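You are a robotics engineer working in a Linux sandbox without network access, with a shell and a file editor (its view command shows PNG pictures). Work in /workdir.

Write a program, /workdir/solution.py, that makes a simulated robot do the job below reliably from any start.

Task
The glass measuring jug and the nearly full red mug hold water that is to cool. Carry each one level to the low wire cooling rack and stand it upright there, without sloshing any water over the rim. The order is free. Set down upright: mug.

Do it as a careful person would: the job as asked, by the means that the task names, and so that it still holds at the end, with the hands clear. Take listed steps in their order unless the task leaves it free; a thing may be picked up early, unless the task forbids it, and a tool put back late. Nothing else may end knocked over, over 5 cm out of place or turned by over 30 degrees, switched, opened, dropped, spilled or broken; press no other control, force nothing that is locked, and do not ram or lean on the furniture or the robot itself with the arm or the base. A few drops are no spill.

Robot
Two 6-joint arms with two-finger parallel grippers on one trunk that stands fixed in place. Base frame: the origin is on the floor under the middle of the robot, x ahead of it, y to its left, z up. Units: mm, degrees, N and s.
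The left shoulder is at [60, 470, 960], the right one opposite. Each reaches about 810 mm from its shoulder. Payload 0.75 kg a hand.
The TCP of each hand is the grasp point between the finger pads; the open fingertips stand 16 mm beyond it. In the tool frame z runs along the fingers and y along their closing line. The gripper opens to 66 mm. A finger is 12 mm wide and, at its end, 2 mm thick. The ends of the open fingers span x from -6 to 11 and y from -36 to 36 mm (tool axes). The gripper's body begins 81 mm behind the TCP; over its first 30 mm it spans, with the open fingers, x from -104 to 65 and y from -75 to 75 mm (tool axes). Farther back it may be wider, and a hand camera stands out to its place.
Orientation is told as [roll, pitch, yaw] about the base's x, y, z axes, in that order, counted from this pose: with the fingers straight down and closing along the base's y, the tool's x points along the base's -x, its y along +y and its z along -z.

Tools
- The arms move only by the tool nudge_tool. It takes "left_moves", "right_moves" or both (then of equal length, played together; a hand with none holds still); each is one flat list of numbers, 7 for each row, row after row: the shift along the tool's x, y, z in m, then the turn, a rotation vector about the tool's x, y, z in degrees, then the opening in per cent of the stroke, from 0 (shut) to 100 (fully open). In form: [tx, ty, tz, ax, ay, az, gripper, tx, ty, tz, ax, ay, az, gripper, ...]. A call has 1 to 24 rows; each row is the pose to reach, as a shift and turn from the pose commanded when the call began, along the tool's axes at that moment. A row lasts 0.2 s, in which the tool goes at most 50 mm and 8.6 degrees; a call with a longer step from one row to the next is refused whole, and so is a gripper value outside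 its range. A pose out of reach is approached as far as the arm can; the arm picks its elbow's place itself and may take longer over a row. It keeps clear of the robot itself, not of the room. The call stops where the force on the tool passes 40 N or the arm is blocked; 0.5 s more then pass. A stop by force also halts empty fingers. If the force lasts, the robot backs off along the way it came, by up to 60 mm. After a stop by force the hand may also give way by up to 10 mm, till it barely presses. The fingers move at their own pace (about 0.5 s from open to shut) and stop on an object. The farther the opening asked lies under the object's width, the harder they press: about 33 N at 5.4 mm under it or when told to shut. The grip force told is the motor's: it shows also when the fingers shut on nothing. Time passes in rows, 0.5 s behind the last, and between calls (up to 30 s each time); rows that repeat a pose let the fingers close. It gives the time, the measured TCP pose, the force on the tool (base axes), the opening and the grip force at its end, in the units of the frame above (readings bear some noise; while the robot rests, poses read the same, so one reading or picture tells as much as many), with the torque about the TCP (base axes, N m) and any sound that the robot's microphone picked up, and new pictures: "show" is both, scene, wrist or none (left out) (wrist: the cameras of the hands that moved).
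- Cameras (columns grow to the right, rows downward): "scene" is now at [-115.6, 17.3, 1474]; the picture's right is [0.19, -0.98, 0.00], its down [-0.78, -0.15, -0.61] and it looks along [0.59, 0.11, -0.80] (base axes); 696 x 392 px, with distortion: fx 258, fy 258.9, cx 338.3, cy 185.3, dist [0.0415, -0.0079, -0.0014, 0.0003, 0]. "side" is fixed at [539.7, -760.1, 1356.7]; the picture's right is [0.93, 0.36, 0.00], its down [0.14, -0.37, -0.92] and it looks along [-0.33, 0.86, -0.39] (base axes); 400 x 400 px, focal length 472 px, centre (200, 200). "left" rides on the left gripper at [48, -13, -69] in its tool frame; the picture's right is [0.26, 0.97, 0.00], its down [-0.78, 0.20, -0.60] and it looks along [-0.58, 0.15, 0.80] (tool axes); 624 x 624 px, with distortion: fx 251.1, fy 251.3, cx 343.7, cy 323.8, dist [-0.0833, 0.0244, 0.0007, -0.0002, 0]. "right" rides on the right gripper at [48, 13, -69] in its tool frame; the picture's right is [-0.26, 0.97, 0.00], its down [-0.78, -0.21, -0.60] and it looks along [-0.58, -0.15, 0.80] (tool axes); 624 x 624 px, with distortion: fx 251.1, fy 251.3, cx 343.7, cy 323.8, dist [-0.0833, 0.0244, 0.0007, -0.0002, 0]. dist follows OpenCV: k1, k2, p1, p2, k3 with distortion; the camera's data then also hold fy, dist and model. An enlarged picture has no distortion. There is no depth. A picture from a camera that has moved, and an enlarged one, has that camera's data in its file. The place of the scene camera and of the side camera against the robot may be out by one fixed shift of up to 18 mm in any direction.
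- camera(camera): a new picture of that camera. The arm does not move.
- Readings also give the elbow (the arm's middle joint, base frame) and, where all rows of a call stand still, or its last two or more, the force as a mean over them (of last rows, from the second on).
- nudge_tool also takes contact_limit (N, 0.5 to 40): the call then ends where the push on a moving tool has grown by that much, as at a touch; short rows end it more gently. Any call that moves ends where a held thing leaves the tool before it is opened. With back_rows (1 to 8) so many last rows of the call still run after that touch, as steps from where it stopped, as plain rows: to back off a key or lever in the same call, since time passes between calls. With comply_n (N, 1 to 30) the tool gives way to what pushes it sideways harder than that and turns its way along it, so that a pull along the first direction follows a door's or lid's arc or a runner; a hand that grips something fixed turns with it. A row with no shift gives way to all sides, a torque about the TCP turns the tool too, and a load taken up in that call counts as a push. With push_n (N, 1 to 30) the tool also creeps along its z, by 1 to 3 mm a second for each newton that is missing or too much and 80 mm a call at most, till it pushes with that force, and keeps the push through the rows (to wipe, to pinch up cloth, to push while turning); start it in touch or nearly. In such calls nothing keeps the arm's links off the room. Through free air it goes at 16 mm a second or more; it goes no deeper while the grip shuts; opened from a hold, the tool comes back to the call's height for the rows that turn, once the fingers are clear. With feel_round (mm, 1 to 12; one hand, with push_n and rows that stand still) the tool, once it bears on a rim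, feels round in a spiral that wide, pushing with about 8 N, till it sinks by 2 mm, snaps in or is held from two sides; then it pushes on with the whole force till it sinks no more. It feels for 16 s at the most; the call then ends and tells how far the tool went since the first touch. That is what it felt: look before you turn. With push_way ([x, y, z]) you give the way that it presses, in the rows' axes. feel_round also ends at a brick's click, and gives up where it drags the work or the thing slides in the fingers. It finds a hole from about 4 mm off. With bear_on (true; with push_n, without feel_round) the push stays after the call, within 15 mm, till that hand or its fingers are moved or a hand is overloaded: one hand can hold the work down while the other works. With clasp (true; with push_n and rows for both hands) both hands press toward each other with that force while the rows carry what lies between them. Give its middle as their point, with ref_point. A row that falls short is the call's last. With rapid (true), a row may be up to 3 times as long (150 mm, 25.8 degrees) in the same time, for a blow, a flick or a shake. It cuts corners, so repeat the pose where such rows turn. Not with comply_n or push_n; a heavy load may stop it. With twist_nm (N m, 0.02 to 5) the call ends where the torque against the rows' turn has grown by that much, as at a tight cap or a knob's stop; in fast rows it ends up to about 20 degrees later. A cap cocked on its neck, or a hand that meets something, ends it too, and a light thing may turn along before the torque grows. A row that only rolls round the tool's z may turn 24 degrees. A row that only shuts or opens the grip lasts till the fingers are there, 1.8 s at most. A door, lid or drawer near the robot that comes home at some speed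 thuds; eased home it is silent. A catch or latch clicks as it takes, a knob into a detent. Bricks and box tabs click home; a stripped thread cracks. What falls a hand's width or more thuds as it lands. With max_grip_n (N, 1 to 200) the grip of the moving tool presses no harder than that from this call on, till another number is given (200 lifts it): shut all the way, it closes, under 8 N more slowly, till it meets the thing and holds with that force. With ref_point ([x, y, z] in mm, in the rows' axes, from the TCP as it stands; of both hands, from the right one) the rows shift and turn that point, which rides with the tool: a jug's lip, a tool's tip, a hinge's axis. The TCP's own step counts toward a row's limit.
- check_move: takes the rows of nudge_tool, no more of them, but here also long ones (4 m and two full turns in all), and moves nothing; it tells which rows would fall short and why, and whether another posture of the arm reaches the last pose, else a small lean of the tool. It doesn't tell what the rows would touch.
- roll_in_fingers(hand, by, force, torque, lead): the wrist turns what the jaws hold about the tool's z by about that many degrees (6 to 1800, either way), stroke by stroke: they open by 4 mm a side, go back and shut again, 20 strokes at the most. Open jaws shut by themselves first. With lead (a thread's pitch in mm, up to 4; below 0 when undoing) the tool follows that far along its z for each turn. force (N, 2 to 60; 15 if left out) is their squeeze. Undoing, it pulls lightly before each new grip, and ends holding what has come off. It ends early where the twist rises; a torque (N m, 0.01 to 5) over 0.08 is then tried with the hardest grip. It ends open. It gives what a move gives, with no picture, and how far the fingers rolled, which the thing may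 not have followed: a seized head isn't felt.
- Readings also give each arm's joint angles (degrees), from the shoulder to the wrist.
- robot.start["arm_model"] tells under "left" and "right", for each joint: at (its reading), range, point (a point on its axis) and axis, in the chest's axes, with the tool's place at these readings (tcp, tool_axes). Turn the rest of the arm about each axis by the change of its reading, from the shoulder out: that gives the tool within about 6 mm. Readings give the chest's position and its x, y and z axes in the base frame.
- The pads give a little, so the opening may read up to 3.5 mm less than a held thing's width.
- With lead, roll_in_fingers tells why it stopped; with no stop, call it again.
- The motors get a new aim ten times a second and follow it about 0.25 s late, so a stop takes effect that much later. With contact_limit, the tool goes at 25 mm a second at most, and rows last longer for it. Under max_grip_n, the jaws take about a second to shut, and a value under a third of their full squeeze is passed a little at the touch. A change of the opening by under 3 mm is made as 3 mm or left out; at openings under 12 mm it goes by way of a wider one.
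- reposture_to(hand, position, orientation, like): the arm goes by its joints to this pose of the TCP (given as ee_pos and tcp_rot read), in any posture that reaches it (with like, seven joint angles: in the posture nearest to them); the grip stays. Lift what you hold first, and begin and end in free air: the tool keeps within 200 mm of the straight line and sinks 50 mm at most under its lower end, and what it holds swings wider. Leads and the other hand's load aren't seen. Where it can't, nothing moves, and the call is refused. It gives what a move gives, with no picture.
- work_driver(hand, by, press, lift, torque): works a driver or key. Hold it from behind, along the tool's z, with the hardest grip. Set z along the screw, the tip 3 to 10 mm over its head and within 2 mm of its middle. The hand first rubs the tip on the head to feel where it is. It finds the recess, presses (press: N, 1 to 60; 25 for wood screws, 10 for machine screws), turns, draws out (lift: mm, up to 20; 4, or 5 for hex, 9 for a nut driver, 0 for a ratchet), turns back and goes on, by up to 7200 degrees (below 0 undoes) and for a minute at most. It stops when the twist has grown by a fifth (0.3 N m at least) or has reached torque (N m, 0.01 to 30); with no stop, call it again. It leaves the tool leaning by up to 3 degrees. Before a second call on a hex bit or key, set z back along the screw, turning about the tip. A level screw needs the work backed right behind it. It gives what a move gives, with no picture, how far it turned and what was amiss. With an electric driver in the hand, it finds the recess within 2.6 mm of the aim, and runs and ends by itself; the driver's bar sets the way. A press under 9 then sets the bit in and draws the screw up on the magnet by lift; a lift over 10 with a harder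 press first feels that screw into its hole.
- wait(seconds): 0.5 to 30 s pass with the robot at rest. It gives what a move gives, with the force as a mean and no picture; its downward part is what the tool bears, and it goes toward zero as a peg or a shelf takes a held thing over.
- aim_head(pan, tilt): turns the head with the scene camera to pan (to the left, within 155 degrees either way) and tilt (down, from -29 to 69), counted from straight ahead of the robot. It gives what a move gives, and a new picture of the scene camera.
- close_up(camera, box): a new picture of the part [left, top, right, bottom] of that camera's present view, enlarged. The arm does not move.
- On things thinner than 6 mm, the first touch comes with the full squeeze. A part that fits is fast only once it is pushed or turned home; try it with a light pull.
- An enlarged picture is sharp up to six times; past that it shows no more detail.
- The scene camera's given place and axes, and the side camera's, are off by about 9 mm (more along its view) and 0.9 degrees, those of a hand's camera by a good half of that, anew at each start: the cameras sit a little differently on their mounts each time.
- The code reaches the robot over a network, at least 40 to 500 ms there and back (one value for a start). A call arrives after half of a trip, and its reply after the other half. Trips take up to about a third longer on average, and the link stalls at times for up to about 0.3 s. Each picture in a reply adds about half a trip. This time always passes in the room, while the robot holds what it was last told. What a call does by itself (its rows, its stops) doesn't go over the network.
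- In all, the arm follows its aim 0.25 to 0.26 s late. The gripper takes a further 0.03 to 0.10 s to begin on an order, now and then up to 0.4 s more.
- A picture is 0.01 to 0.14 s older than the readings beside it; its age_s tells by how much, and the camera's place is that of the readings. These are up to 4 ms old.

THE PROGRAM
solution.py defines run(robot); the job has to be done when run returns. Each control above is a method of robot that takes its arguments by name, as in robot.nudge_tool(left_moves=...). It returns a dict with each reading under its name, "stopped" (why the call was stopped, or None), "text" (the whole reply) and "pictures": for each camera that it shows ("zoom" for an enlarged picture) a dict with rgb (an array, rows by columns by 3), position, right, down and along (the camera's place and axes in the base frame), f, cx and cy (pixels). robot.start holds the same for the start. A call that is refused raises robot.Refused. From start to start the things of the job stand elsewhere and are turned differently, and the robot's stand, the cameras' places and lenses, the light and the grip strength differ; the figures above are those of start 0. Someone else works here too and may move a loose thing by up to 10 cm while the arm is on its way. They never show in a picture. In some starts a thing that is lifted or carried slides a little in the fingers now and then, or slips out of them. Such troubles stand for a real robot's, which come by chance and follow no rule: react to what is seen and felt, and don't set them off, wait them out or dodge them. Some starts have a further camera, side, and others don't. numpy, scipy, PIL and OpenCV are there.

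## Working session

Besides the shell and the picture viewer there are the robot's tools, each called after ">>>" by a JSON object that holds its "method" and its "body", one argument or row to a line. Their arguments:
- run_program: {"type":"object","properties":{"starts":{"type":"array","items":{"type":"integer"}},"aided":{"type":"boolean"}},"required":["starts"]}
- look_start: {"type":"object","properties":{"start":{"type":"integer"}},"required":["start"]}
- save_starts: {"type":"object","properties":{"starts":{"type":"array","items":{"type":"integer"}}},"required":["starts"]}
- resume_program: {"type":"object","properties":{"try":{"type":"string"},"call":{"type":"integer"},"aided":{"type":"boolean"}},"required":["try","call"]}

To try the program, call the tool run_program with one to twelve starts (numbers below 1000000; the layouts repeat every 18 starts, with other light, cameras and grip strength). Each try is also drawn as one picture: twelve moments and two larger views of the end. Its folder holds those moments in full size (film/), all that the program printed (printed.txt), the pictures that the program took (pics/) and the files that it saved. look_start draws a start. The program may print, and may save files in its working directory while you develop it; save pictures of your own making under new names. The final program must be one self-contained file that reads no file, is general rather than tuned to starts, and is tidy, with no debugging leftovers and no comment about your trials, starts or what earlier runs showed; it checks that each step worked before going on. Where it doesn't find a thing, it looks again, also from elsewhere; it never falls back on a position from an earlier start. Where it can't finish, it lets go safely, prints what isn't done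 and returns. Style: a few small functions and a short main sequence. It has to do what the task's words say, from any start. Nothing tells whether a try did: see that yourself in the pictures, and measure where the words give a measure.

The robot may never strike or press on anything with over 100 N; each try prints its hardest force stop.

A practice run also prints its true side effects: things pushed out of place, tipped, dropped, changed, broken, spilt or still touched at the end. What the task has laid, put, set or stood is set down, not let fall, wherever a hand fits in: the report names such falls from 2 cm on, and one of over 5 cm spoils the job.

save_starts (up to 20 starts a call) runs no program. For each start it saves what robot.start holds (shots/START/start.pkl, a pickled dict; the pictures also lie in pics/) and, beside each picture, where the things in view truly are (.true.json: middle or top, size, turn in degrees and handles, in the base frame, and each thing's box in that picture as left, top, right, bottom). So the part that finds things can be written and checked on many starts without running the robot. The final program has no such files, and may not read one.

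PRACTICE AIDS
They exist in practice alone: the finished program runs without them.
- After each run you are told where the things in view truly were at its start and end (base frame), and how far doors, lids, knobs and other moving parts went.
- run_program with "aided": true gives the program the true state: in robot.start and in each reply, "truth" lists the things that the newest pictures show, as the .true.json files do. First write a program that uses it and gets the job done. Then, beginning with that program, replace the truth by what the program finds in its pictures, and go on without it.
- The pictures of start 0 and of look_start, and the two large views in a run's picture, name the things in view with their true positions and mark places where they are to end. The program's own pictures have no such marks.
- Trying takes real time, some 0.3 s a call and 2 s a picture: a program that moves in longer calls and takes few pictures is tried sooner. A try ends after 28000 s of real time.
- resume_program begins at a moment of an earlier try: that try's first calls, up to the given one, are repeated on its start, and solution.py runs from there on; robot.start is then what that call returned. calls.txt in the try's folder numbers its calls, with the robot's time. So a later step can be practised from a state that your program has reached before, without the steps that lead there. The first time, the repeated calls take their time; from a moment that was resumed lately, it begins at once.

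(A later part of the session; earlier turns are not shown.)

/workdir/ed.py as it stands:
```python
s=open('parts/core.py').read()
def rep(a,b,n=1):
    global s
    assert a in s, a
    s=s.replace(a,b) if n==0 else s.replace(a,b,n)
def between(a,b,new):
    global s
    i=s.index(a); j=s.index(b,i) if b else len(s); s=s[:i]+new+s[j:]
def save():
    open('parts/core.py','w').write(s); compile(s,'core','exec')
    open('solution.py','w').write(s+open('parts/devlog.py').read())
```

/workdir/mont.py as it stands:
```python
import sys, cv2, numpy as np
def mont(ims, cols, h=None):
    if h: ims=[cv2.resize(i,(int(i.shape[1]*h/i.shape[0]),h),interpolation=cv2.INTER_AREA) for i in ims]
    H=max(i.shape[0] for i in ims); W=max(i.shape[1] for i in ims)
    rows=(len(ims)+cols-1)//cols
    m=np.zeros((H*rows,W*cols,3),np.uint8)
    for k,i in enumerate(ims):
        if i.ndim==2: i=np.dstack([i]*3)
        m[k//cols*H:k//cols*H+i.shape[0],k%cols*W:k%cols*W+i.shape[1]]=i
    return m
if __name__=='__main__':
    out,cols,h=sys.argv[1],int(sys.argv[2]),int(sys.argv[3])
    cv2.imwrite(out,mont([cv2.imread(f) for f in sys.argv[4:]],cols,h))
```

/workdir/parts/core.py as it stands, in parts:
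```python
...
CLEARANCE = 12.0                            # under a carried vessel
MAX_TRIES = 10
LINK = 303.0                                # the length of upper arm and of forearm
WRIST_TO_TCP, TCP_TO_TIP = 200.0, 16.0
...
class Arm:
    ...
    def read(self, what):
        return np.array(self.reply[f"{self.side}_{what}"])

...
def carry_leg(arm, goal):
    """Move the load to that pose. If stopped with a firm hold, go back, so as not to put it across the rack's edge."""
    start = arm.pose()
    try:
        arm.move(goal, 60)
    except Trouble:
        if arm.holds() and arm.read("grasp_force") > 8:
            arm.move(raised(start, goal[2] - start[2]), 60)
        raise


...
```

View /workdir/runs/027_start106/film.png

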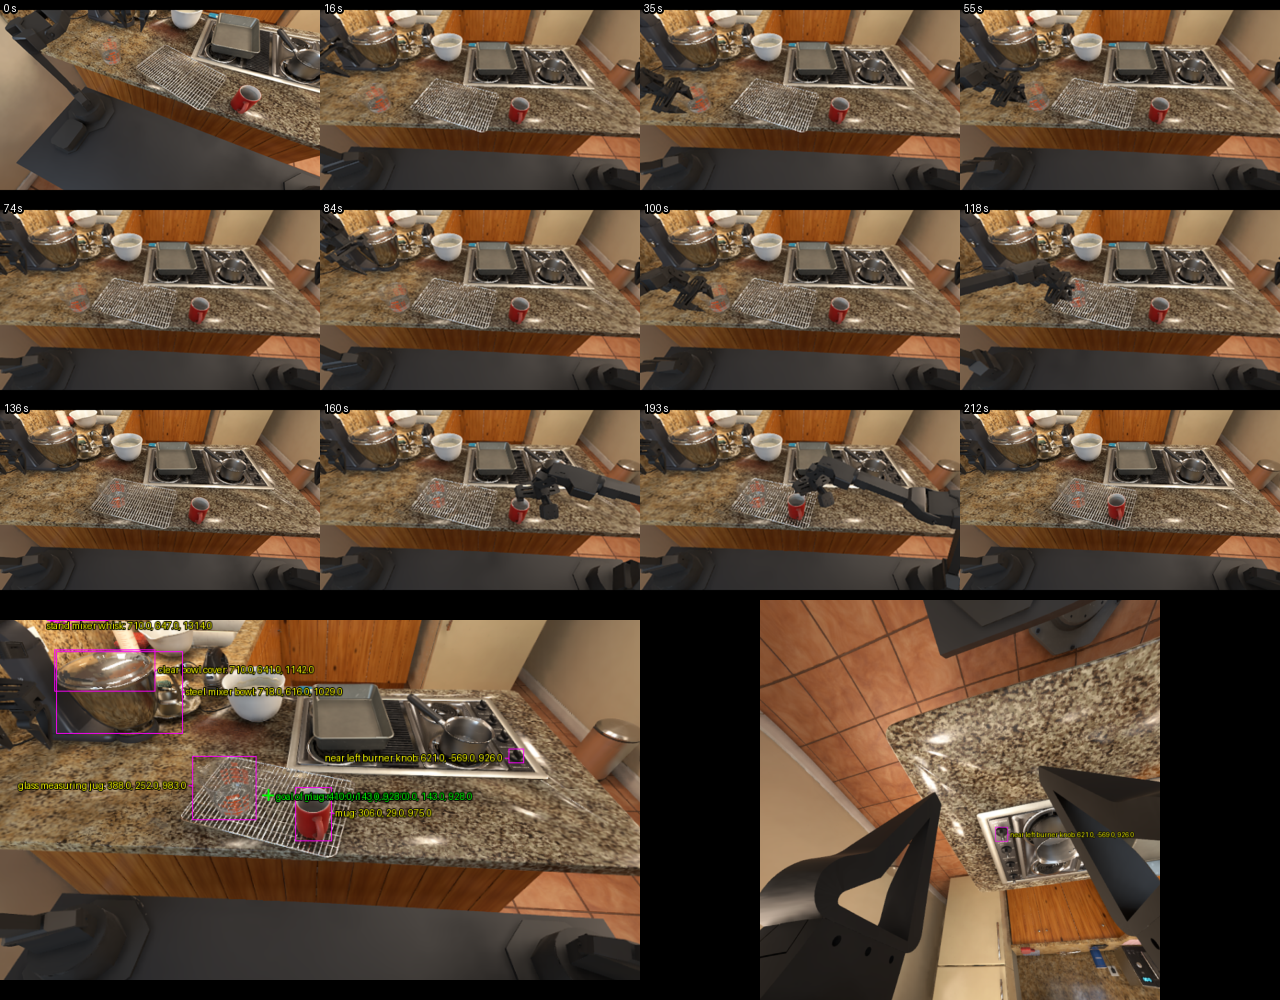

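```bash
cd /workdir && cat > solution.py <<'E'
def run(robot):
    robot.wait(seconds=2)
E
cp solution.py probe.py; sed -n '27,31p;104,116p' runs/027_start106/calls.txt
```

```text
27 44.9 s close_up
28 45.6 s camera
29 48.7 s nudge_tool
30 51.7 s nudge_tool
31 53.1 s nudge_tool
104 177.4 s nudge_tool
105 177.7 s close_up
106 178.5 s camera
107 183.0 s nudge_tool
108 183.3 s close_up
109 185.2 s nudge_tool
110 186.6 s nudge_tool
111 188.0 s nudge_tool
112 189.2 s nudge_tool
113 191.4 s nudge_tool
114 193.2 s nudge_tool
115 193.5 s camera
116 197.8 s nudge_tool
```

>>> {"method": "resume_program", "body": {
  "try": "027_start106",
  "call": 84
}}

```text
start 106: the program ran to its end; ended at 144 s after 1 calls; force stops 0; side effects: spilled 4 ml or g; something was spilt; picture: runs/028_start106/film.png
truly, at the start (base frame, mm): glass measuring jug middle [350.0, 535.0, 965.0], turned -78.0 degrees; cooling rack top [400.0, 140.0, 928.0], turned 73.0 degrees; mug middle [308.0, -159.0, 957.0], turned 175.0 degrees; cooling rack middle [400.0, 140.0, 919.0], turned 73.0 degrees; near left burner knob middle [621.0, -569.0, 926.0], turned to 0.0 degrees (shut 0.0, open 200.0); milk pan middle [710.0, -365.0, 973.0], turned 45.0 degrees
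truly, at the end (base frame, mm): glass measuring jug middle [388.0, 252.0, 983.0], turned -108.0 degrees; cooling rack top [410.0, 143.0, 928.0], turned 76.0 degrees; mug middle [308.0, -159.0, 957.0], turned 175.0 degrees; near left burner knob middle [621.0, -569.0, 926.0], turned to 0.0 degrees (shut 0.0, open 200.0); clear bowl cover middle [710.0, 641.0, 1142.0], turned -90.0 degrees; stand mixer whisk middle [710.0, 647.0, 1314.0], turned to 0.0 degrees (shut 0.0, open 360.0)
truly, parts that move: near left burner knob turns from 0 (shut) to 200 (open) degrees: 0 at the start, 0 to 0 on the way, 0 at the end; stand mixer speed dial turns from 0 (shut) to 180 (open) degrees: 0 at the start, 0 to 0 on the way, 0 at the end; stand mixer whisk turns from 0 (shut) to 360 (open) degrees: 0 at the start, 0 to 0 on the way, 0 at the end
```

>>> {"method": "resume_program", "body": {
  "try": "027_start106",
  "call": 29
}}

```text
start 106: the program ran to its end; ended at 52 s after 1 calls; force stops 0; side effects: spilled 4 ml or g; measuring jug is still touched; something was spilt; picture: runs/029_start106/film.png
truly, at the start (base frame, mm): glass measuring jug middle [350.0, 535.0, 965.0], turned -78.0 degrees; cooling rack top [400.0, 140.0, 928.0], turned 73.0 degrees; mug middle [308.0, -159.0, 957.0], turned 175.0 degrees; cooling rack middle [400.0, 140.0, 919.0], turned 73.0 degrees; near left burner knob middle [621.0, -569.0, 926.0], turned to 0.0 degrees (shut 0.0, open 200.0); milk pan middle [710.0, -365.0, 973.0], turned 45.0 degrees
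truly, at the end (base frame, mm): glass measuring jug middle [392.0, 324.0, 986.0], turned -110.0 degrees; cooling rack top [410.0, 143.0, 928.0], turned 76.0 degrees; mug middle [308.0, -159.0, 957.0], turned 175.0 degrees; cooling rack middle [410.0, 143.0, 919.0], turned 76.0 degrees; near left burner knob middle [621.0, -569.0, 926.0], turned to 0.0 degrees (shut 0.0, open 200.0)
truly, parts that move: near left burner knob turns from 0 (shut) to 200 (open) degrees: 0 at the start, 0 to 0 on the way, 0 at the end; stand mixer speed dial turns from 0 (shut) to 180 (open) degrees: 0 at the start, 0 to 0 on the way, 0 at the end
```

```bash
cd /workdir && python3 - <<'E'
from ed import *
rep('''MAX_TRIES = 10
''','''FIRM_GRIP = 8.0                             # in newtons
MAX_TRIES = 10
''')
rep('arm.read("grasp_force") > 8','arm.read("grasp_force") > FIRM_GRIP')
save()
E
cp parts/core.py solution.py; awk 'length>120{print FILENAME": "FNR}' solution.py; python3 -m pyflakes solution.py 2>&1 | head; diff final_v1.py solution.py
```

```text
python3.13: No module named pyflakes
19a20
> FIRM_GRIP = 8.0                             # in newtons
567c568
<     """Move the load to that pose. If stopped, go back, so that it is not put down across the rack's edge."""
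---
>     """Move the load to that pose. If stopped with a firm hold, go back, so as not to put it across the rack's edge."""
572c573
<         if arm.holds():
---
>         if arm.holds() and arm.read("grasp_force") > FIRM_GRIP:
606c607
<     while len(heights) < 4 or heights[-4] - heights[-1] > 2:
---
>     while arm.holds() and (len(heights) < 4 or heights[-4] - heights[-1] > 2):
```

>>> {"method": "run_program", "body": {
  "starts": [200,201,202,203,204,205,206,207,208,209,210,211]
}}

```text
start 200: the program ran to its end; ended at 159 s after 96 calls; force stops 0; side effects: none; picture: runs/030_start200/film.png
truly, at the start (base frame, mm): glass measuring jug middle [373.0, 383.0, 965.0], turned -104.0 degrees; cooling rack top [436.0, -29.0, 928.0], turned 103.0 degrees; mug middle [524.0, -373.0, 957.0], turned 170.0 degrees; cooling rack middle [436.0, -29.0, 919.0], turned 103.0 degrees
truly, at the end (base frame, mm): glass measuring jug middle [383.0, 65.0, 983.0], turned -110.0 degrees; cooling rack top [436.0, -29.0, 928.0], turned 103.0 degrees; mug middle [402.0, -148.0, 975.0], turned 175.0 degrees
truly, parts that move: stand mixer whisk turns from 0 (shut) to 360 (open) degrees: 0 at the start, 0 to 0 on the way, 0 at the end; near left burner knob turns from 0 (shut) to 200 (open) degrees: 0 at the start, 0 to 0 on the way, 0 at the end; near right burner knob turns from 0 (shut) to 200 (open) degrees: 0 at the start, 0 to 0 on the way, 0 at the end; far right burner knob turns from 0 (shut) to 200 (open) degrees: 0 at the start, 0 to 0 on the way, 0 at the end

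start 201: the program ran to its end; ended at 161 s after 98 calls; force stops 0; side effects: none; picture: runs/030_start201/film.png
truly, at the start (base frame, mm): glass measuring jug middle [392.0, 449.0, 965.0], turned 135.0 degrees; cooling rack top [403.0, 30.0, 928.0], turned -87.0 degrees; mug middle [467.0, -266.0, 957.0], turned -5.0 degrees; cooling rack middle [403.0, 30.0, 919.0], turned -87.0 degrees
truly, at the end (base frame, mm): glass measuring jug middle [326.0, 113.0, 983.0], turned 58.0 degrees; cooling rack top [403.0, 30.0, 928.0], turned -87.0 degrees; mug middle [368.0, -80.0, 975.0], turned -5.0 degrees; clear bowl cover middle [710.0, 591.0, 1142.0], turned -90.0 degrees; near left burner knob middle [621.0, -619.0, 926.0], turned to 0.0 degrees (shut 0.0, open 200.0); stand mixer whisk middle [710.0, 597.0, 1314.0], turned to 0.0 degrees (shut 0.0, open 360.0); steel mixer bowl middle [719.0, 566.0, 1029.0], turned -71.0 degrees; milk pan middle [710.0, -415.0, 973.0], turned 45.0 degrees
truly, parts that move: near left burner knob turns from 0 (shut) to 200 (open) degrees: 0 at the start, 0 to 0 on the way, 0 at the end; stand mixer whisk turns from 0 (shut) to 360 (open) degrees: 0 at the start, 0 to 0 on the way, 0 at the end; stand mixer speed dial turns from 0 (shut) to 180 (open) degrees: 0 at the start, 0 to 0 on the way, 0 at the end; near right burner knob turns from 0 (shut) to 200 (open) degrees: 0 at the start, 0 to 0 on the way, 0 at the end

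start 202: the program ran to its end; ended at 139 s after 93 calls; force stops 0; side effects: none; picture: runs/030_start202/film.png
truly, at the start (base frame, mm): glass measuring jug middle [480.0, 365.0, 965.0], turned 160.0 degrees; cooling rack top [450.0, 0.0, 928.0], turned -90.0 degrees; mug middle [370.0, -313.0, 957.0], turned -171.0 degrees; cooling rack middle [450.0, 0.0, 919.0], turned -90.0 degrees
truly, at the end (base frame, mm): glass measuring jug middle [401.0, 85.0, 983.0], turned 87.0 degrees; cooling rack top [450.0, 0.0, 928.0], turned -90.0 degrees; mug middle [387.0, -94.0, 975.0], turned -166.0 degrees
truly, parts that move: stand mixer whisk turns from 0 (shut) to 360 (open) degrees: 0 at the start, 0 to 0 on the way, 0 at the end; near left burner knob turns from 0 (shut) to 200 (open) degrees: 0 at the start, 0 to 0 on the way, 0 at the end

start 203: the program ran to its end; ended at 174 s after 102 calls; force stops 0; side effects: none; picture: runs/030_start203/film.png
truly, at the start (base frame, mm): glass measuring jug middle [429.0, 333.0, 965.0], turned 162.0 degrees; cooling rack top [392.0, 9.0, 928.0], turned -95.0 degrees; mug middle [449.0, -438.0, 957.0], turned -159.0 degrees; cooling rack middle [392.0, 9.0, 919.0], turned -95.0 degrees
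truly, at the end (base frame, mm): glass measuring jug middle [378.0, 129.0, 983.0], turned 169.0 degrees; cooling rack top [392.0, 9.0, 928.0], turned -95.0 degrees; mug middle [345.0, -91.0, 975.0], turned -86.0 degrees; clear bowl cover middle [710.0, 541.0, 1142.0], turned -90.0 degrees; near left burner knob middle [621.0, -669.0, 926.0], turned to 0.0 degrees (shut 0.0, open 200.0); stand mixer speed dial middle [655.0, 762.0, 1080.0], turned to 0.0 degrees (shut 0.0, open 180.0); stand mixer whisk middle [710.0, 547.0, 1314.0], turned to 0.0 degrees (shut 0.0, open 360.0); milk pan middle [710.0, -465.0, 973.0], turned 45.0 degrees; steel mixer bowl middle [719.0, 516.0, 1029.0], turned -71.0 degrees
truly, parts that move: stand mixer speed dial turns from 0 (shut) to 180 (open) degrees: 0 at the start, 0 to 0 on the way, 0 at the end; stand mixer whisk turns from 0 (shut) to 360 (open) degrees: 0 at the start, 0 to 0 on the way, 0 at the end; near left burner knob turns from 0 (shut) to 200 (open) degrees: 0 at the start, 0 to 0 on the way, 0 at the end; near right burner knob turns from 0 (shut) to 200 (open) degrees: 0 at the start, 0 to 0 on the way, 0 at the end

start 204: the program ran to its end; ended at 158 s after 83 calls; force stops 0; side effects: cooling rack was pushed out of place; picture: runs/030_start204/film.png
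truly, at the start (base frame, mm): glass measuring jug middle [390.0, 424.0, 965.0], turned 9.0 degrees; cooling rack top [469.0, 24.0, 928.0], turned 93.0 degrees; mug middle [408.0, -329.0, 957.0], turned -89.0 degrees; cooling rack middle [469.0, 24.0, 919.0], turned 93.0 degrees
truly, at the end (base frame, mm): glass measuring jug middle [402.0, -20.0, 983.0], turned 0.0 degrees; cooling rack top [474.0, -116.0, 928.0], turned 92.0 degrees; mug middle [419.0, -305.0, 975.0], turned -92.0 degrees
truly, parts that move: stand mixer whisk turns from 0 (shut) to 360 (open) degrees: 0 at the start, 0 to 0 on the way, 0 at the end; stand mixer speed dial turns from 0 (shut) to 180 (open) degrees: 0 at the start, 0 to 0 on the way, 0 at the end; near left burner knob turns from 0 (shut) to 200 (open) degrees: 0 at the start, 0 to 0 on the way, 0 at the end
transfer: stopped in row 10 (right hand): the held thing left the tool; the commanded pose is now the measured one

start 205: the program ran to its end; ended at 169 s after 102 calls; force stops 0; side effects: none; picture: runs/030_start205/film.png
truly, at the start (base frame, mm): glass measuring jug middle [458.0, 317.0, 965.0], turned 63.0 degrees; cooling rack top [453.0, -72.0, 928.0], turned -99.0 degrees; mug middle [523.0, -404.0, 957.0], turned 74.0 degrees; cooling rack middle [453.0, -72.0, 919.0], turned -99.0 degrees
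truly, at the end (base frame, mm): glass measuring jug middle [418.0, 35.0, 983.0], turned 68.0 degrees; cooling rack top [453.0, -72.0, 928.0], turned -99.0 degrees; mug middle [387.0, -136.0, 975.0], turned 78.0 degrees; stand mixer speed dial middle [705.0, 662.0, 1080.0], turned to 0.0 degrees (shut 0.0, open 180.0); stand mixer plug middle [640.0, 828.0, 1090.0], turned 0.0 degrees
truly, parts that move: stand mixer speed dial turns from 0 (shut) to 180 (open) degrees: 0 at the start, 0 to 0 on the way, 0 at the end; stand mixer whisk turns from 0 (shut) to 360 (open) degrees: 0 at the start, 0 to 0 on the way, 0 at the end; stand mixer head turns from 0 (shut) to 58 (open) degrees: 58 at the start, 58 to 58 on the way, 58 at the end; near left burner knob turns from 0 (shut) to 200 (open) degrees: 0 at the start, 0 to 0 on the way, 0 at the end; near right burner knob turns from 0 (shut) to 200 (open) degrees: 0 at the start, 0 to 0 on the way, 0 at the end

start 206: the program ran to its end; ended at 209 s after 126 calls; force stops 0; side effects: none; picture: runs/030_start206/film.png
truly, at the start (base frame, mm): glass measuring jug middle [517.0, 370.0, 965.0], turned 90.0 degrees; cooling rack top [435.0, 34.0, 928.0], turned -77.0 degrees; mug middle [510.0, -264.0, 957.0], turned -92.0 degrees; cooling rack middle [435.0, 34.0, 919.0], turned -77.0 degrees
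truly, at the end (base frame, mm): glass measuring jug middle [347.0, 102.0, 983.0], turned 63.0 degrees; cooling rack top [435.0, 34.0, 928.0], turned -77.0 degrees; mug middle [410.0, -103.0, 975.0], turned -96.0 degrees
truly, parts that move: stand mixer whisk turns from 0 (shut) to 360 (open) degrees: 0 at the start, 0 to 0 on the way, 0 at the end; near left burner knob turns from 0 (shut) to 200 (open) degrees: 0 at the start, 0 to 0 on the way, 0 at the end; stand mixer speed dial turns from 0 (shut) to 180 (open) degrees: 0 at the start, 0 to 0 on the way, 0 at the end; near right burner knob turns from 0 (shut) to 200 (open) degrees: 0 at the start, 0 to 0 on the way, 0 at the end
transfer: the mug slid 14 mm in the fingers

start 207: the program ran to its end; ended at 143 s after 93 calls; force stops 0; side effects: none; picture: runs/030_start207/film.png
truly, at the start (base frame, mm): glass measuring jug middle [432.0, 469.0, 965.0], turned 163.0 degrees; cooling rack top [445.0, 116.0, 928.0], turned 97.0 degrees; mug middle [521.0, -227.0, 957.0], turned -16.0 degrees; cooling rack middle [445.0, 116.0, 919.0], turned 97.0 degrees
truly, at the end (base frame, mm): glass measuring jug middle [360.0, 212.0, 983.0], turned 87.0 degrees; cooling rack top [445.0, 116.0, 928.0], turned 97.0 degrees; mug middle [395.0, 29.0, 975.0], turned 11.0 degrees
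truly, parts that move: near left burner knob turns from 0 (shut) to 200 (open) degrees: 0 at the start, 0 to 0 on the way, 0 at the end; stand mixer whisk turns from 0 (shut) to 360 (open) degrees: 0 at the start, 0 to 0 on the way, 0 at the end

start 208: the program ran to its end; ended at 141 s after 97 calls; force stops 0; side effects: none; picture: runs/030_start208/film.png
truly, at the start (base frame, mm): glass measuring jug middle [446.0, 437.0, 965.0], turned 74.0 degrees; cooling rack top [400.0, 50.0, 928.0], turned -90.0 degrees; mug middle [490.0, -307.0, 957.0], turned -84.0 degrees; cooling rack middle [400.0, 50.0, 919.0], turned -90.0 degrees
truly, at the end (base frame, mm): glass measuring jug middle [349.0, 141.0, 983.0], turned 59.0 degrees; cooling rack top [400.0, 50.0, 928.0], turned -90.0 degrees; mug middle [359.0, -72.0, 975.0], turned -93.0 degrees; clear bowl cover middle [710.0, 591.0, 1142.0], turned -90.0 degrees; near left burner knob middle [621.0, -619.0, 926.0], turned to 0.0 degrees (shut 0.0, open 200.0); stand mixer whisk middle [710.0, 597.0, 1314.0], turned to 0.0 degrees (shut 0.0, open 360.0); steel mixer bowl middle [718.0, 566.0, 1029.0], turned -71.0 degrees; milk pan middle [710.0, -415.0, 973.0], turned 45.0 degrees
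truly, parts that move: stand mixer whisk turns from 0 (shut) to 360 (open) degrees: 0 at the start, 0 to 0 on the way, 0 at the end; near left burner knob turns from 0 (shut) to 200 (open) degrees: 0 at the start, 0 to 0 on the way, 0 at the end; stand mixer speed dial turns from 0 (shut) to 180 (open) degrees: 0 at the start, 0 to 0 on the way, 0 at the end; stand mixer head turns from 0 (shut) to 58 (open) degrees: 58 at the start, 58 to 58 on the way, 58 at the end; near right burner knob turns from 0 (shut) to 200 (open) degrees: 0 at the start, 0 to 0 on the way, 0 at the end

start 209: the program ran to its end; ended at 127 s after 85 calls; force stops 0; side effects: none; picture: runs/030_start209/film.png
truly, at the start (base frame, mm): glass measuring jug middle [446.0, 316.0, 965.0], turned 83.0 degrees; cooling rack top [394.0, -42.0, 928.0], turned -74.0 degrees; mug middle [311.0, -346.0, 957.0], turned -86.0 degrees; cooling rack middle [394.0, -42.0, 919.0], turned -74.0 degrees
truly, at the end (base frame, mm): glass measuring jug middle [341.0, 22.0, 983.0], turned 70.0 degrees; cooling rack top [394.0, -42.0, 928.0], turned -74.0 degrees; mug middle [405.0, -180.0, 975.0], turned -82.0 degrees; stand mixer speed dial middle [655.0, 712.0, 1080.0], turned to 0.0 degrees (shut 0.0, open 180.0); clear bowl cover middle [710.0, 491.0, 1142.0], turned -90.0 degrees; milk pan middle [710.0, -515.0, 973.0], turned 45.0 degrees; stand mixer whisk middle [710.0, 497.0, 1314.0], turned to 0.0 degrees (shut 0.0, open 360.0); near left burner knob middle [621.0, -719.0, 926.0], turned to 0.0 degrees (shut 0.0, open 200.0); steel mixer bowl middle [718.0, 466.0, 1029.0], turned -71.0 degrees
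truly, parts that move: stand mixer speed dial turns from 0 (shut) to 180 (open) degrees: 0 at the start, 0 to 0 on the way, 0 at the end; near left burner knob turns from 0 (shut) to 200 (open) degrees: 0 at the start, 0 to 0 on the way, 0 at the end; stand mixer whisk turns from 0 (shut) to 360 (open) degrees: 0 at the start, 0 to 0 on the way, 0 at the end; stand mixer head turns from 0 (shut) to 58 (open) degrees: 58 at the start, 58 to 58 on the way, 58 at the end

start 210: the program ran to its end; ended at 192 s after 96 calls; force stops 0; side effects: none; picture: runs/030_start210/film.png
truly, at the start (base frame, mm): glass measuring jug middle [398.0, 459.0, 965.0], turned -13.0 degrees; cooling rack top [397.0, -25.0, 928.0], turned 85.0 degrees; mug middle [363.0, -299.0, 957.0], turned 9.0 degrees; cooling rack middle [397.0, -25.0, 919.0], turned 85.0 degrees; stand mixer plug middle [590.0, 928.0, 1090.0], turned 0.0 degrees; stand mixer speed dial middle [655.0, 762.0, 1080.0], turned to 0.0 degrees (shut 0.0, open 180.0); stand mixer cord middle [618.0, 886.0, 950.0]; stand mixer middle [710.0, 647.0, 1054.0], turned -90.0 degrees; clear bowl cover middle [710.0, 541.0, 1142.0], turned -90.0 degrees; stand mixer head middle [710.0, 755.0, 1304.0], turned to 58.0 degrees (shut 0.0, open 58.0)
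truly, at the end (base frame, mm): glass measuring jug middle [341.0, 88.0, 983.0], turned -22.0 degrees; cooling rack top [397.0, -25.0, 928.0], turned 85.0 degrees; mug middle [358.0, -120.0, 975.0], turned 11.0 degrees; clear bowl cover middle [710.0, 541.0, 1142.0], turned -90.0 degrees; near left burner knob middle [621.0, -669.0, 926.0], turned to 0.0 degrees (shut 0.0, open 200.0); stand mixer whisk middle [710.0, 547.0, 1314.0], turned to 0.0 degrees (shut 0.0, open 360.0); stand mixer speed dial middle [655.0, 762.0, 1080.0], turned to 0.0 degrees (shut 0.0, open 180.0); milk pan middle [710.0, -465.0, 973.0], turned 45.0 degrees; steel mixer bowl middle [719.0, 516.0, 1029.0], turned -71.0 degrees
truly, parts that move: stand mixer speed dial turns from 0 (shut) to 180 (open) degrees: 0 at the start, 0 to 0 on the way, 0 at the end; stand mixer head turns from 0 (shut) to 58 (open) degrees: 58 at the start, 58 to 58 on the way, 58 at the end; near left burner knob turns from 0 (shut) to 200 (open) degrees: 0 at the start, 0 to 0 on the way, 0 at the end; stand mixer whisk turns from 0 (shut) to 360 (open) degrees: 0 at the start, 0 to 0 on the way, 0 at the end

start 211: the program ran to its end; ended at 258 s after 119 calls; force stops 0; side effects: mug tipped; spilled 269 ml or g; something was spilt; picture: runs/030_start211/film.png
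truly, at the start (base frame, mm): glass measuring jug middle [425.0, 399.0, 965.0], turned 107.0 degrees; cooling rack top [383.0, 66.0, 928.0], turned 97.0 degrees; mug middle [310.0, -273.0, 957.0], turned -56.0 degrees; cooling rack middle [383.0, 66.0, 919.0], turned 97.0 degrees
truly, at the end (base frame, mm): glass measuring jug middle [343.0, 156.0, 983.0], turned 84.0 degrees; cooling rack top [383.0, 66.0, 928.0], turned 96.0 degrees; mug middle [347.0, -216.0, 941.0], turned -70.0 degrees; near left burner knob middle [621.0, -619.0, 926.0], turned to 0.0 degrees (shut 0.0, open 200.0); clear bowl cover middle [710.0, 591.0, 1142.0], turned -90.0 degrees; milk pan middle [710.0, -415.0, 973.0], turned 45.0 degrees; steel mixer bowl middle [718.0, 566.0, 1029.0], turned -71.0 degrees
truly, parts that move: near left burner knob turns from 0 (shut) to 200 (open) degrees: 0 at the start, 0 to 0 on the way, 0 at the end; stand mixer whisk turns from 0 (shut) to 360 (open) degrees: 0 at the start, 0 to 0 on the way, 0 at the end; stand mixer speed dial turns from 0 (shut) to 180 (open) degrees: 0 at the start, 0 to 0 on the way, 0 at the end; near right burner knob turns from 0 (shut) to 200 (open) degrees: 0 at the start, 0 to 0 on the way, 0 at the end; far right burner knob turns from 0 (shut) to 200 (open) degrees: 0 at the start, 0 to 0 on the way, 0 at the end
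transfer: stopped in row 8 (right hand): the held thing left the tool; the commanded pose is now the measured one
Not done: the mug is not seen standing on the rack.
```

View /workdir/runs/030_start204/film.png

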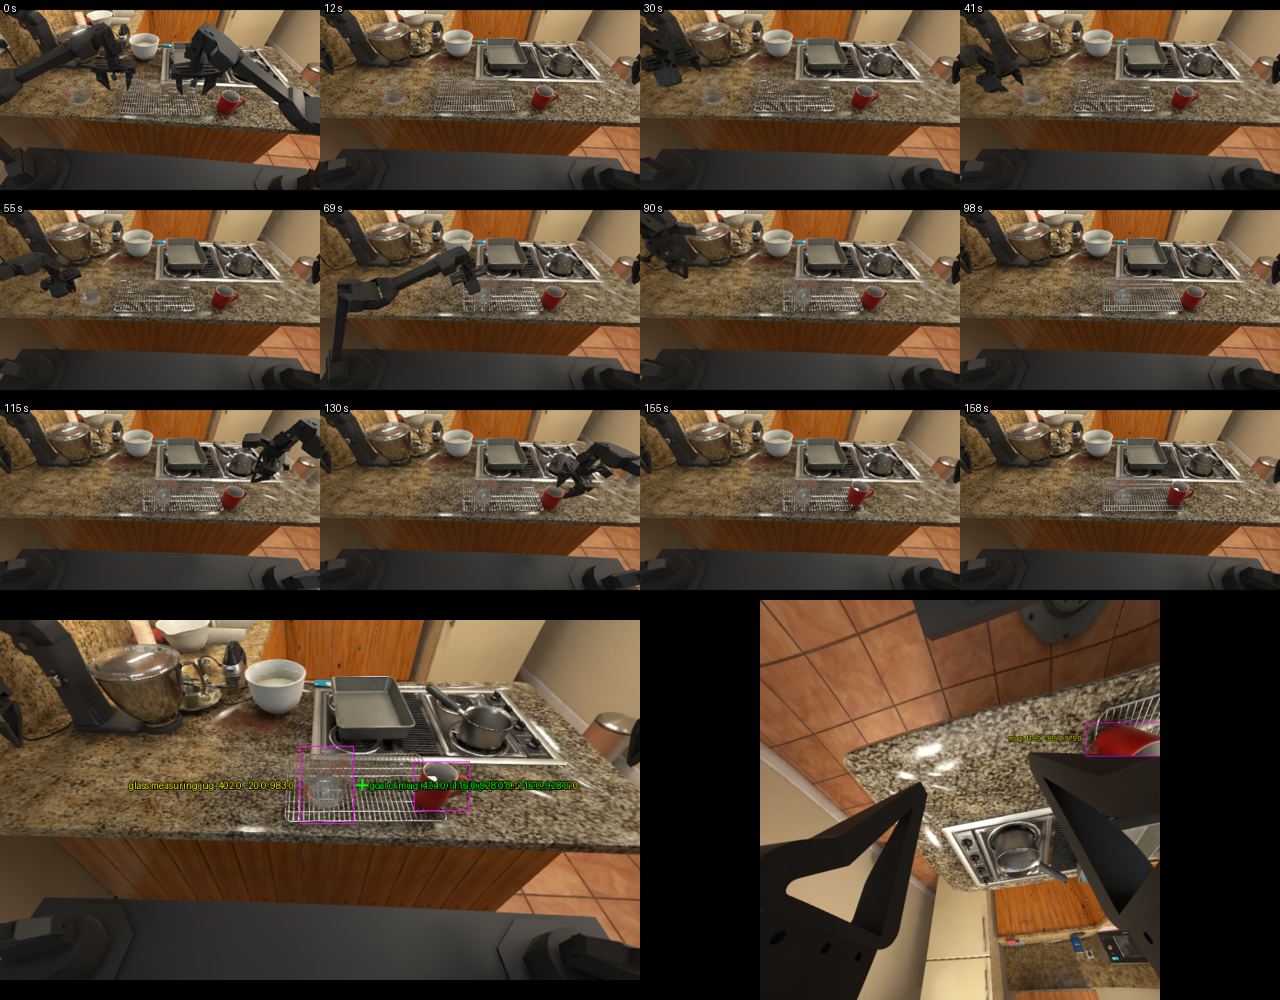

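View /workdir/runs/030_start211/film.png

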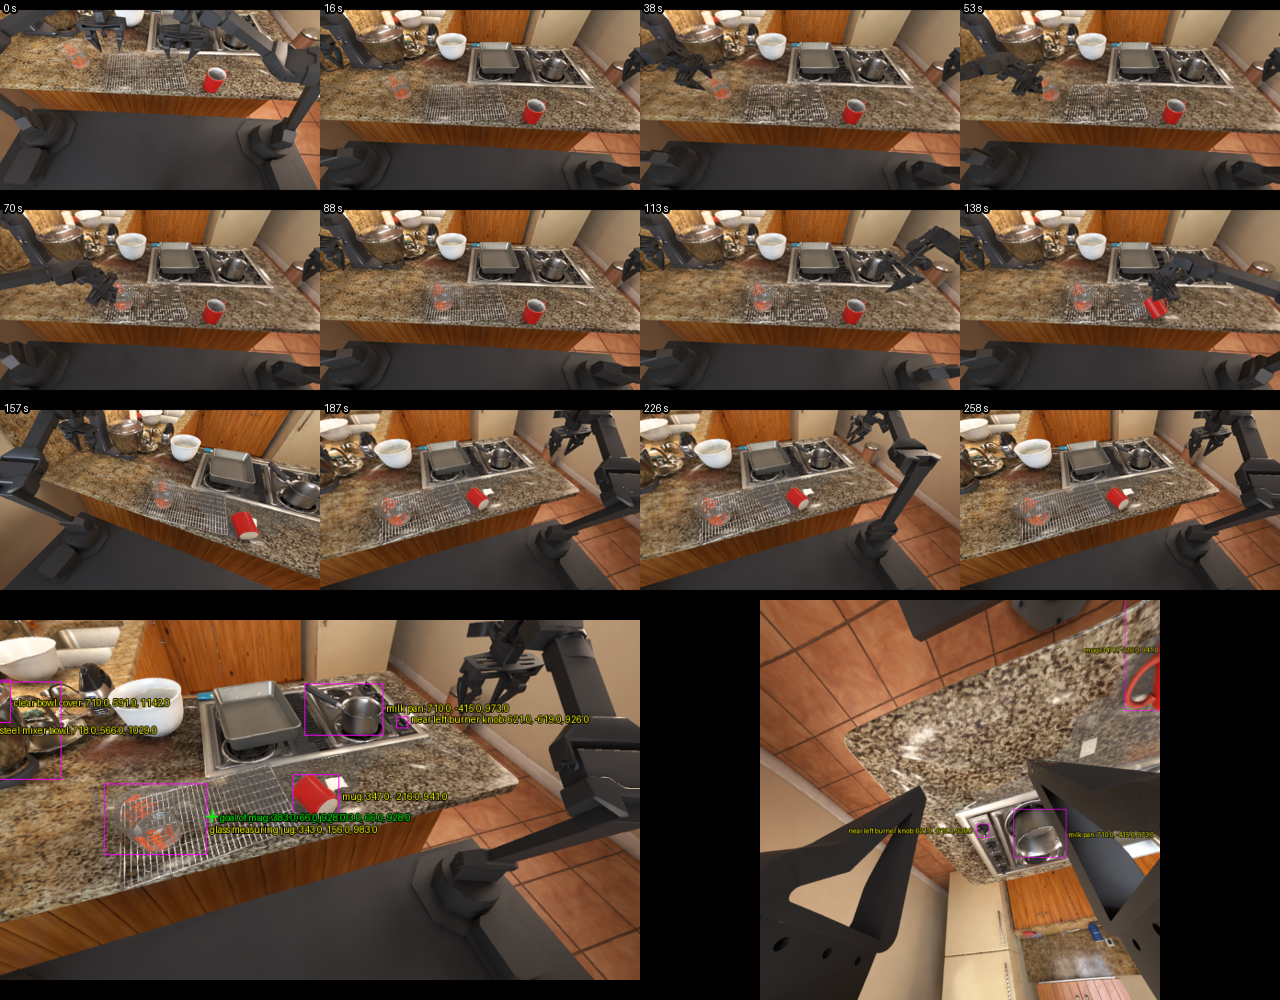

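```bash
cd /workdir && cp solution.py final_v2.py; paste -sd' ' <(awk '{printf "%s:%s:%s\n",$1,$2,substr($4,1,3)}' runs/030_start204/calls.txt); ls runs/030_start204/pics | grep png | paste -sd' '; echo; paste -sd' ' <(awk '{printf "%s:%s:%s\n",$1,$2,substr($4,1,3)}' runs/030_start211/calls.txt); ls runs/030_start211/pics | grep png | paste -sd' '
```

```text
1:4.8:nud 2:10.4:nud 3:11.8:aim 4:12.3:clo 5:12.8:clo 6:13.3:clo 7:15.7:cam 8:16.1:cam 9:22.1:nud 10:24.9:nud 11:25.3:cam 12:29.8:nud 13:30.1:cam 14:32.1:nud 15:32.4:cam 16:35.0:cam 17:38.9:nud 18:39.2:cam 19:41.1:nud 20:41.4:cam 21:44.1:nud 22:47.4:nud 23:47.9:cam 24:49.7:nud 25:51.2:nud 26:51.5:clo 27:52.3:cam 28:55.0:nud 29:55.3:clo 30:56.1:cam 31:58.2:nud 32:58.5:clo 33:59.3:cam 34:63.6:nud 35:63.9:clo 36:64.7:cam 37:68.4:nud 38:68.8:clo 39:70.7:nud 40:72.1:nud 41:73.5:nud 42:74.7:nud 43:77.2:nud 44:79.5:nud 45:79.8:cam 46:84.0:nud 47:89.6:nud 48:92.8:nud 49:94.1:aim 50:94.6:clo 51:95.1:clo 52:95.6:clo 53:97.8:cam 54:98.2:cam 55:104.2:nud 56:107.2:nud 57:107.5:cam 58:114.8:nud 59:120.4:nud 60:122.4:nud 61:122.7:cam 62:124.7:nud 63:125.0:cam 64:126.6:cam 65:130.0:nud 66:130.3:cam 67:132.2:nud 68:132.6:cam 69:134.3:nud 70:137.3:nud 71:137.6:cam 72:139.5:nud 73:139.8:clo 74:140.7:cam 75:144.4:nud 76:145.8:nud 77:146.1:cam 78:150.3:nud 79:155.4:nud 80:156.7:aim 81:157.2:clo 82:157.7:clo 83:158.2:clo
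000_left.png 000_right.png 000_scene.png 000_side.png 004_scene.png 005_zoom.png 006_zoom.png 007_zoom.png 008_scene.png 009_left.png 013_left.png 016_left.png 018_left.png 019_left.png 022_left.png 025_left.png 029_left.png 032_zoom.png 033_left.png 036_zoom.png 037_left.png 039_zoom.png 040_left.png 043_zoom.png 044_left.png 046_zoom.png 055_left.png 061_scene.png 062_zoom.png 063_zoom.png 064_zoom.png 065_scene.png 066_right.png 070_right.png 076_right.png 078_right.png 079_right.png 082_right.png 084_right.png 088_right.png 090_zoom.png 091_right.png 095_right.png 099_scene.png 100_zoom.png 101_zoom.png 102_zoom.png

1:4.8:nud 2:10.4:nud 3:11.3:nud 4:12.8:aim 5:13.3:clo 6:13.7:clo 7:14.2:clo 8:16.2:cam 9:16.6:cam 10:22.1:nud 11:22.4:cam 12:26.7:nud 13:27.0:cam 14:28.9:nud 15:29.2:cam 16:32.9:cam 17:37.6:nud 18:37.9:cam 19:39.8:nud 20:40.1:cam 21:42.7:nud 22:45.8:nud 23:46.0:cam 24:47.8:nud 25:49.2:nud 26:49.6:clo 27:50.5:cam 28:52.7:nud 29:53.0:clo 30:53.7:cam 31:58.1:nud 32:58.4:clo 33:60.2:nud 34:61.6:nud 35:63.0:nud 36:64.5:nud 37:65.9:nud 38:67.3:nud 39:68.7:nud 40:69.9:nud 41:72.2:nud 42:74.5:nud 43:74.9:cam 44:78.2:nud 45:82.6:nud 46:83.9:aim 47:84.3:clo 48:84.8:clo 49:85.4:clo 50:87.6:cam 51:88.0:cam 52:93.9:nud 53:97.6:nud 54:97.9:cam 55:106.1:nud 56:111.7:nud 57:113.4:nud 58:113.7:cam 59:115.6:nud 60:115.9:cam 61:117.4:cam 62:121.4:nud 63:121.7:cam 64:123.5:nud 65:123.9:cam 66:125.7:nud 67:128.7:nud 68:128.9:cam 69:130.8:nud 70:131.1:clo 71:131.9:cam 72:133.9:nud 73:134.2:clo 74:135.2:cam 75:138.3:nud 76:139.7:nud 77:140.0:cam 78:144.0:nud 79:148.8:nud 80:150.1:aim 81:150.5:clo 82:151.1:clo 83:151.6:clo 84:156.9:aim 85:157.3:clo 86:157.8:clo 87:158.3:clo 88:163.0:aim 89:163.4:clo 90:163.9:clo 91:164.3:clo 92:173.5:nud 93:174.7:nud 94:175.0:cam 95:180.9:nud 96:181.2:cam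 97:186.6:nud 98:186.9:cam 99:192.4:nud 100:192.7:cam 101:198.6:nud 102:198.9:cam 103:204.1:nud 104:204.4:cam 105:212.8:nud 106:218.4:nud 107:219.6:nud 108:220.1:cam 109:225.9:nud 110:226.2:cam 111:232.4:nud 112:232.7:cam 113:237.8:nud 114:238.1:cam 115:243.9:nud 116:244.2:cam 117:249.0:nud 118:249.3:cam 119:257.6:nud
000_left.png 000_right.png 000_scene.png 000_side.png 005_scene.png 006_zoom.png 007_zoom.png 008_zoom.png 009_scene.png 010_left.png 013_left.png 015_left.png 018_left.png 019_left.png 022_left.png 024_left.png 028_left.png 032_zoom.png 033_left.png 035_zoom.png 037_left.png 040_zoom.png 053_left.png 057_scene.png 058_zoom.png 059_zoom.png 060_zoom.png 061_scene.png 062_right.png 066_right.png 072_right.png 074_right.png 075_right.png 078_right.png 080_right.png 084_right.png 086_zoom.png 087_right.png 089_zoom.png 090_right.png 094_right.png 098_scene.png 099_zoom.png 100_zoom.png 101_zoom.png 102_scene.png 103_zoom.png 104_zoom.png 105_zoom.png 106_scene.png 107_zoom.png 108_zoom.png 109_zoom.png 113_left.png 115_left.png 118_left.png 120_left.png 123_left.png 125_left.png 130_right.png 133_right.png 135_right.png 138_right.png 140_right.png 142_right.png
```

```bash
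cd /workdir && cat > solution.py <<'E'
def run(robot):
    s = robot.start
    print({k: s[k] for k in s if k.endswith(("ee_pos", "gap", "force", "rot"))}, s["stopped"])
    r = robot.camera(camera="scene")
    for t in r.get("truth", []):
        if any(k in t["name"] for k in ("jug", "rack", "mug")) and "centre" in t:
            print(t)
E
cp solution.py probe.py; P=runs/030_start204/pics; python3 mont.py m204.png 3 520 $P/029_left.png $P/033_left.png $P/037_left.png $P/040_left.png $P/044_left.png $P/095_right.png
```

```text
(no output)
```

>>> {"method": "resume_program", "body": {
  "try": "030_start204",
  "call": 33,
  "aided": true
}}

```text
start 204: the program ran to its end; ended at 60 s after 1 calls; force stops 0; side effects: measuring jug is still touched; picture: runs/031_start204/film.png
truly, at the start (base frame, mm): glass measuring jug middle [390.0, 424.0, 965.0], turned 9.0 degrees; cooling rack top [469.0, 24.0, 928.0], turned 93.0 degrees; mug middle [408.0, -329.0, 957.0], turned -89.0 degrees; cooling rack middle [469.0, 24.0, 919.0], turned 93.0 degrees
truly, at the end (base frame, mm): glass measuring jug middle [397.0, 299.0, 966.0], turned 8.0 degrees; cooling rack top [469.0, 24.0, 928.0], turned 93.0 degrees; mug middle [408.0, -329.0, 957.0], turned -89.0 degrees; cooling rack middle [469.0, 24.0, 919.0], turned 93.0 degrees; steel mixer bowl middle [769.0, 516.0, 1029.0], turned -71.0 degrees; clear bowl cover middle [760.0, 541.0, 1142.0], turned -90.0 degrees
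truly, parts that move: stand mixer whisk turns from 0 (shut) to 360 (open) degrees: 0 at the start, 0 to 0 on the way, 0 at the end; stand mixer speed dial turns from 0 (shut) to 180 (open) degrees: 0 at the start, 0 to 0 on the way, 0 at the end
{'left_ee_pos': [382.9, 351.8, 1007.8], 'left_tcp_rot': [8.9, 8.9, -154.3], 'left_contact_force': [-13.1, 6.8, -0.8], 'left_finger_gap': 5.0, 'left_grasp_force': 30.3, 'right_ee_pos': [301.4, -544.5, 1171.1], 'right_tcp_rot': [1.5, -4.5, -0.3], 'right_contact_force': [-1.4, 1.1, -0.9], 'right_finger_gap': 65.9, 'right_grasp_force': 0.1} None
{'name': 'glass measuring jug', 'centre': [397.0, 299.0, 966.0], 'size': [176.0, 124.0, 111.0], 'yaw': 8.0, 'tilt': 3, 'foot_top_z': [907.0, 1026.0]}
{'name': 'mug', 'centre': [408.0, -329.0, 957.0], 'size': [116.0, 78.0, 95.0], 'yaw': -89.0, 'tilt': 0, 'foot_top_z': [910.0, 1005.0], 'handles': [[409.0, -383.0, 965.0]]}
{'name': 'cooling rack', 'centre': [469.0, 24.0, 919.0], 'size': [400.0, 260.0, 18.0], 'yaw': 93.0, 'tilt': 0, 'foot_top_z': [910.0, 928.0]}
```

>>> {"method": "resume_program", "body": {
  "try": "030_start204",
  "call": 34,
  "aided": true
}}

```text
start 204: the program ran to its end; ended at 64 s after 1 calls; force stops 0; side effects: cooling rack was pushed out of place; measuring jug is still touched; picture: runs/032_start204/film.png
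truly, at the start (base frame, mm): glass measuring jug middle [390.0, 424.0, 965.0], turned 9.0 degrees; cooling rack top [469.0, 24.0, 928.0], turned 93.0 degrees; mug middle [408.0, -329.0, 957.0], turned -89.0 degrees; cooling rack middle [469.0, 24.0, 919.0], turned 93.0 degrees
truly, at the end (base frame, mm): glass measuring jug middle [405.0, 125.0, 978.0], turned 10.0 degrees; cooling rack top [473.0, -115.0, 928.0], turned 92.0 degrees; mug middle [411.0, -372.0, 957.0], turned -75.0 degrees; cooling rack middle [473.0, -115.0, 919.0], turned 92.0 degrees
{'left_ee_pos': [388.9, 177.5, 1018.9], 'left_tcp_rot': [8.8, 9.4, -152.8], 'left_contact_force': [-12.3, 17.3, -10.2], 'left_finger_gap': 4.6, 'left_grasp_force': 29.4, 'right_ee_pos': [301.6, -544.5, 1171.0], 'right_tcp_rot': [1.5, -4.5, -0.3], 'right_contact_force': [-1.3, 0.4, -0.2], 'right_finger_gap': 65.9, 'right_grasp_force': 0.1} None
{'name': 'glass measuring jug', 'centre': [405.0, 125.0, 978.0], 'size': [176.0, 124.0, 111.0], 'yaw': 10.0, 'tilt': 3, 'foot_top_z': [917.0, 1039.0]}
{'name': 'mug', 'centre': [411.0, -372.0, 957.0], 'size': [116.0, 78.0, 95.0], 'yaw': -75.0, 'tilt': 0, 'foot_top_z': [910.0, 1005.0], 'handles': [[425.0, -424.0, 965.0]]}
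{'name': 'cooling rack', 'centre': [473.0, -115.0, 919.0], 'size': [400.0, 260.0, 18.0], 'yaw': 92.0, 'tilt': 0, 'foot_top_z': [910.0, 928.0]}
```

>>> {"method": "resume_program", "body": {
  "try": "030_start204",
  "call": 37,
  "aided": true
}}

```text
start 204: the program ran to its end; ended at 69 s after 1 calls; force stops 0; side effects: cooling rack was pushed out of place; measuring jug is still touched; picture: runs/033_start204/film.png
truly, at the start (base frame, mm): glass measuring jug middle [390.0, 424.0, 965.0], turned 9.0 degrees; cooling rack top [469.0, 24.0, 928.0], turned 93.0 degrees; mug middle [408.0, -329.0, 957.0], turned -89.0 degrees; cooling rack middle [469.0, 24.0, 919.0], turned 93.0 degrees
truly, at the end (base frame, mm): glass measuring jug middle [403.0, -21.0, 985.0], turned 0.0 degrees; cooling rack top [474.0, -116.0, 928.0], turned 92.0 degrees; mug middle [412.0, -373.0, 957.0], turned -76.0 degrees; cooling rack middle [474.0, -116.0, 919.0], turned 92.0 degrees
{'left_ee_pos': [397.0, 34.9, 1024.6], 'left_tcp_rot': [9.9, 8.8, -162.5], 'left_contact_force': [-15.2, 21.9, -11.4], 'left_finger_gap': 4.6, 'left_grasp_force': 29.4, 'right_ee_pos': [301.7, -544.5, 1171.0], 'right_tcp_rot': [1.5, -4.5, -0.3], 'right_contact_force': [-1.2, 0.4, -0.1], 'right_finger_gap': 65.9, 'right_grasp_force': 0.1} None
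{'name': 'glass measuring jug', 'centre': [403.0, -21.0, 985.0], 'size': [176.0, 124.0, 111.0], 'yaw': 0.0, 'tilt': 4, 'foot_top_z': [923.0, 1047.0]}
{'name': 'mug', 'centre': [412.0, -373.0, 957.0], 'size': [116.0, 78.0, 95.0], 'yaw': -76.0, 'tilt': 0, 'foot_top_z': [910.0, 1005.0], 'handles': [[425.0, -425.0, 965.0]]}
{'name': 'cooling rack', 'centre': [474.0, -116.0, 919.0], 'size': [400.0, 260.0, 18.0], 'yaw': 92.0, 'tilt': 0, 'foot_top_z': [910.0, 928.0]}
```

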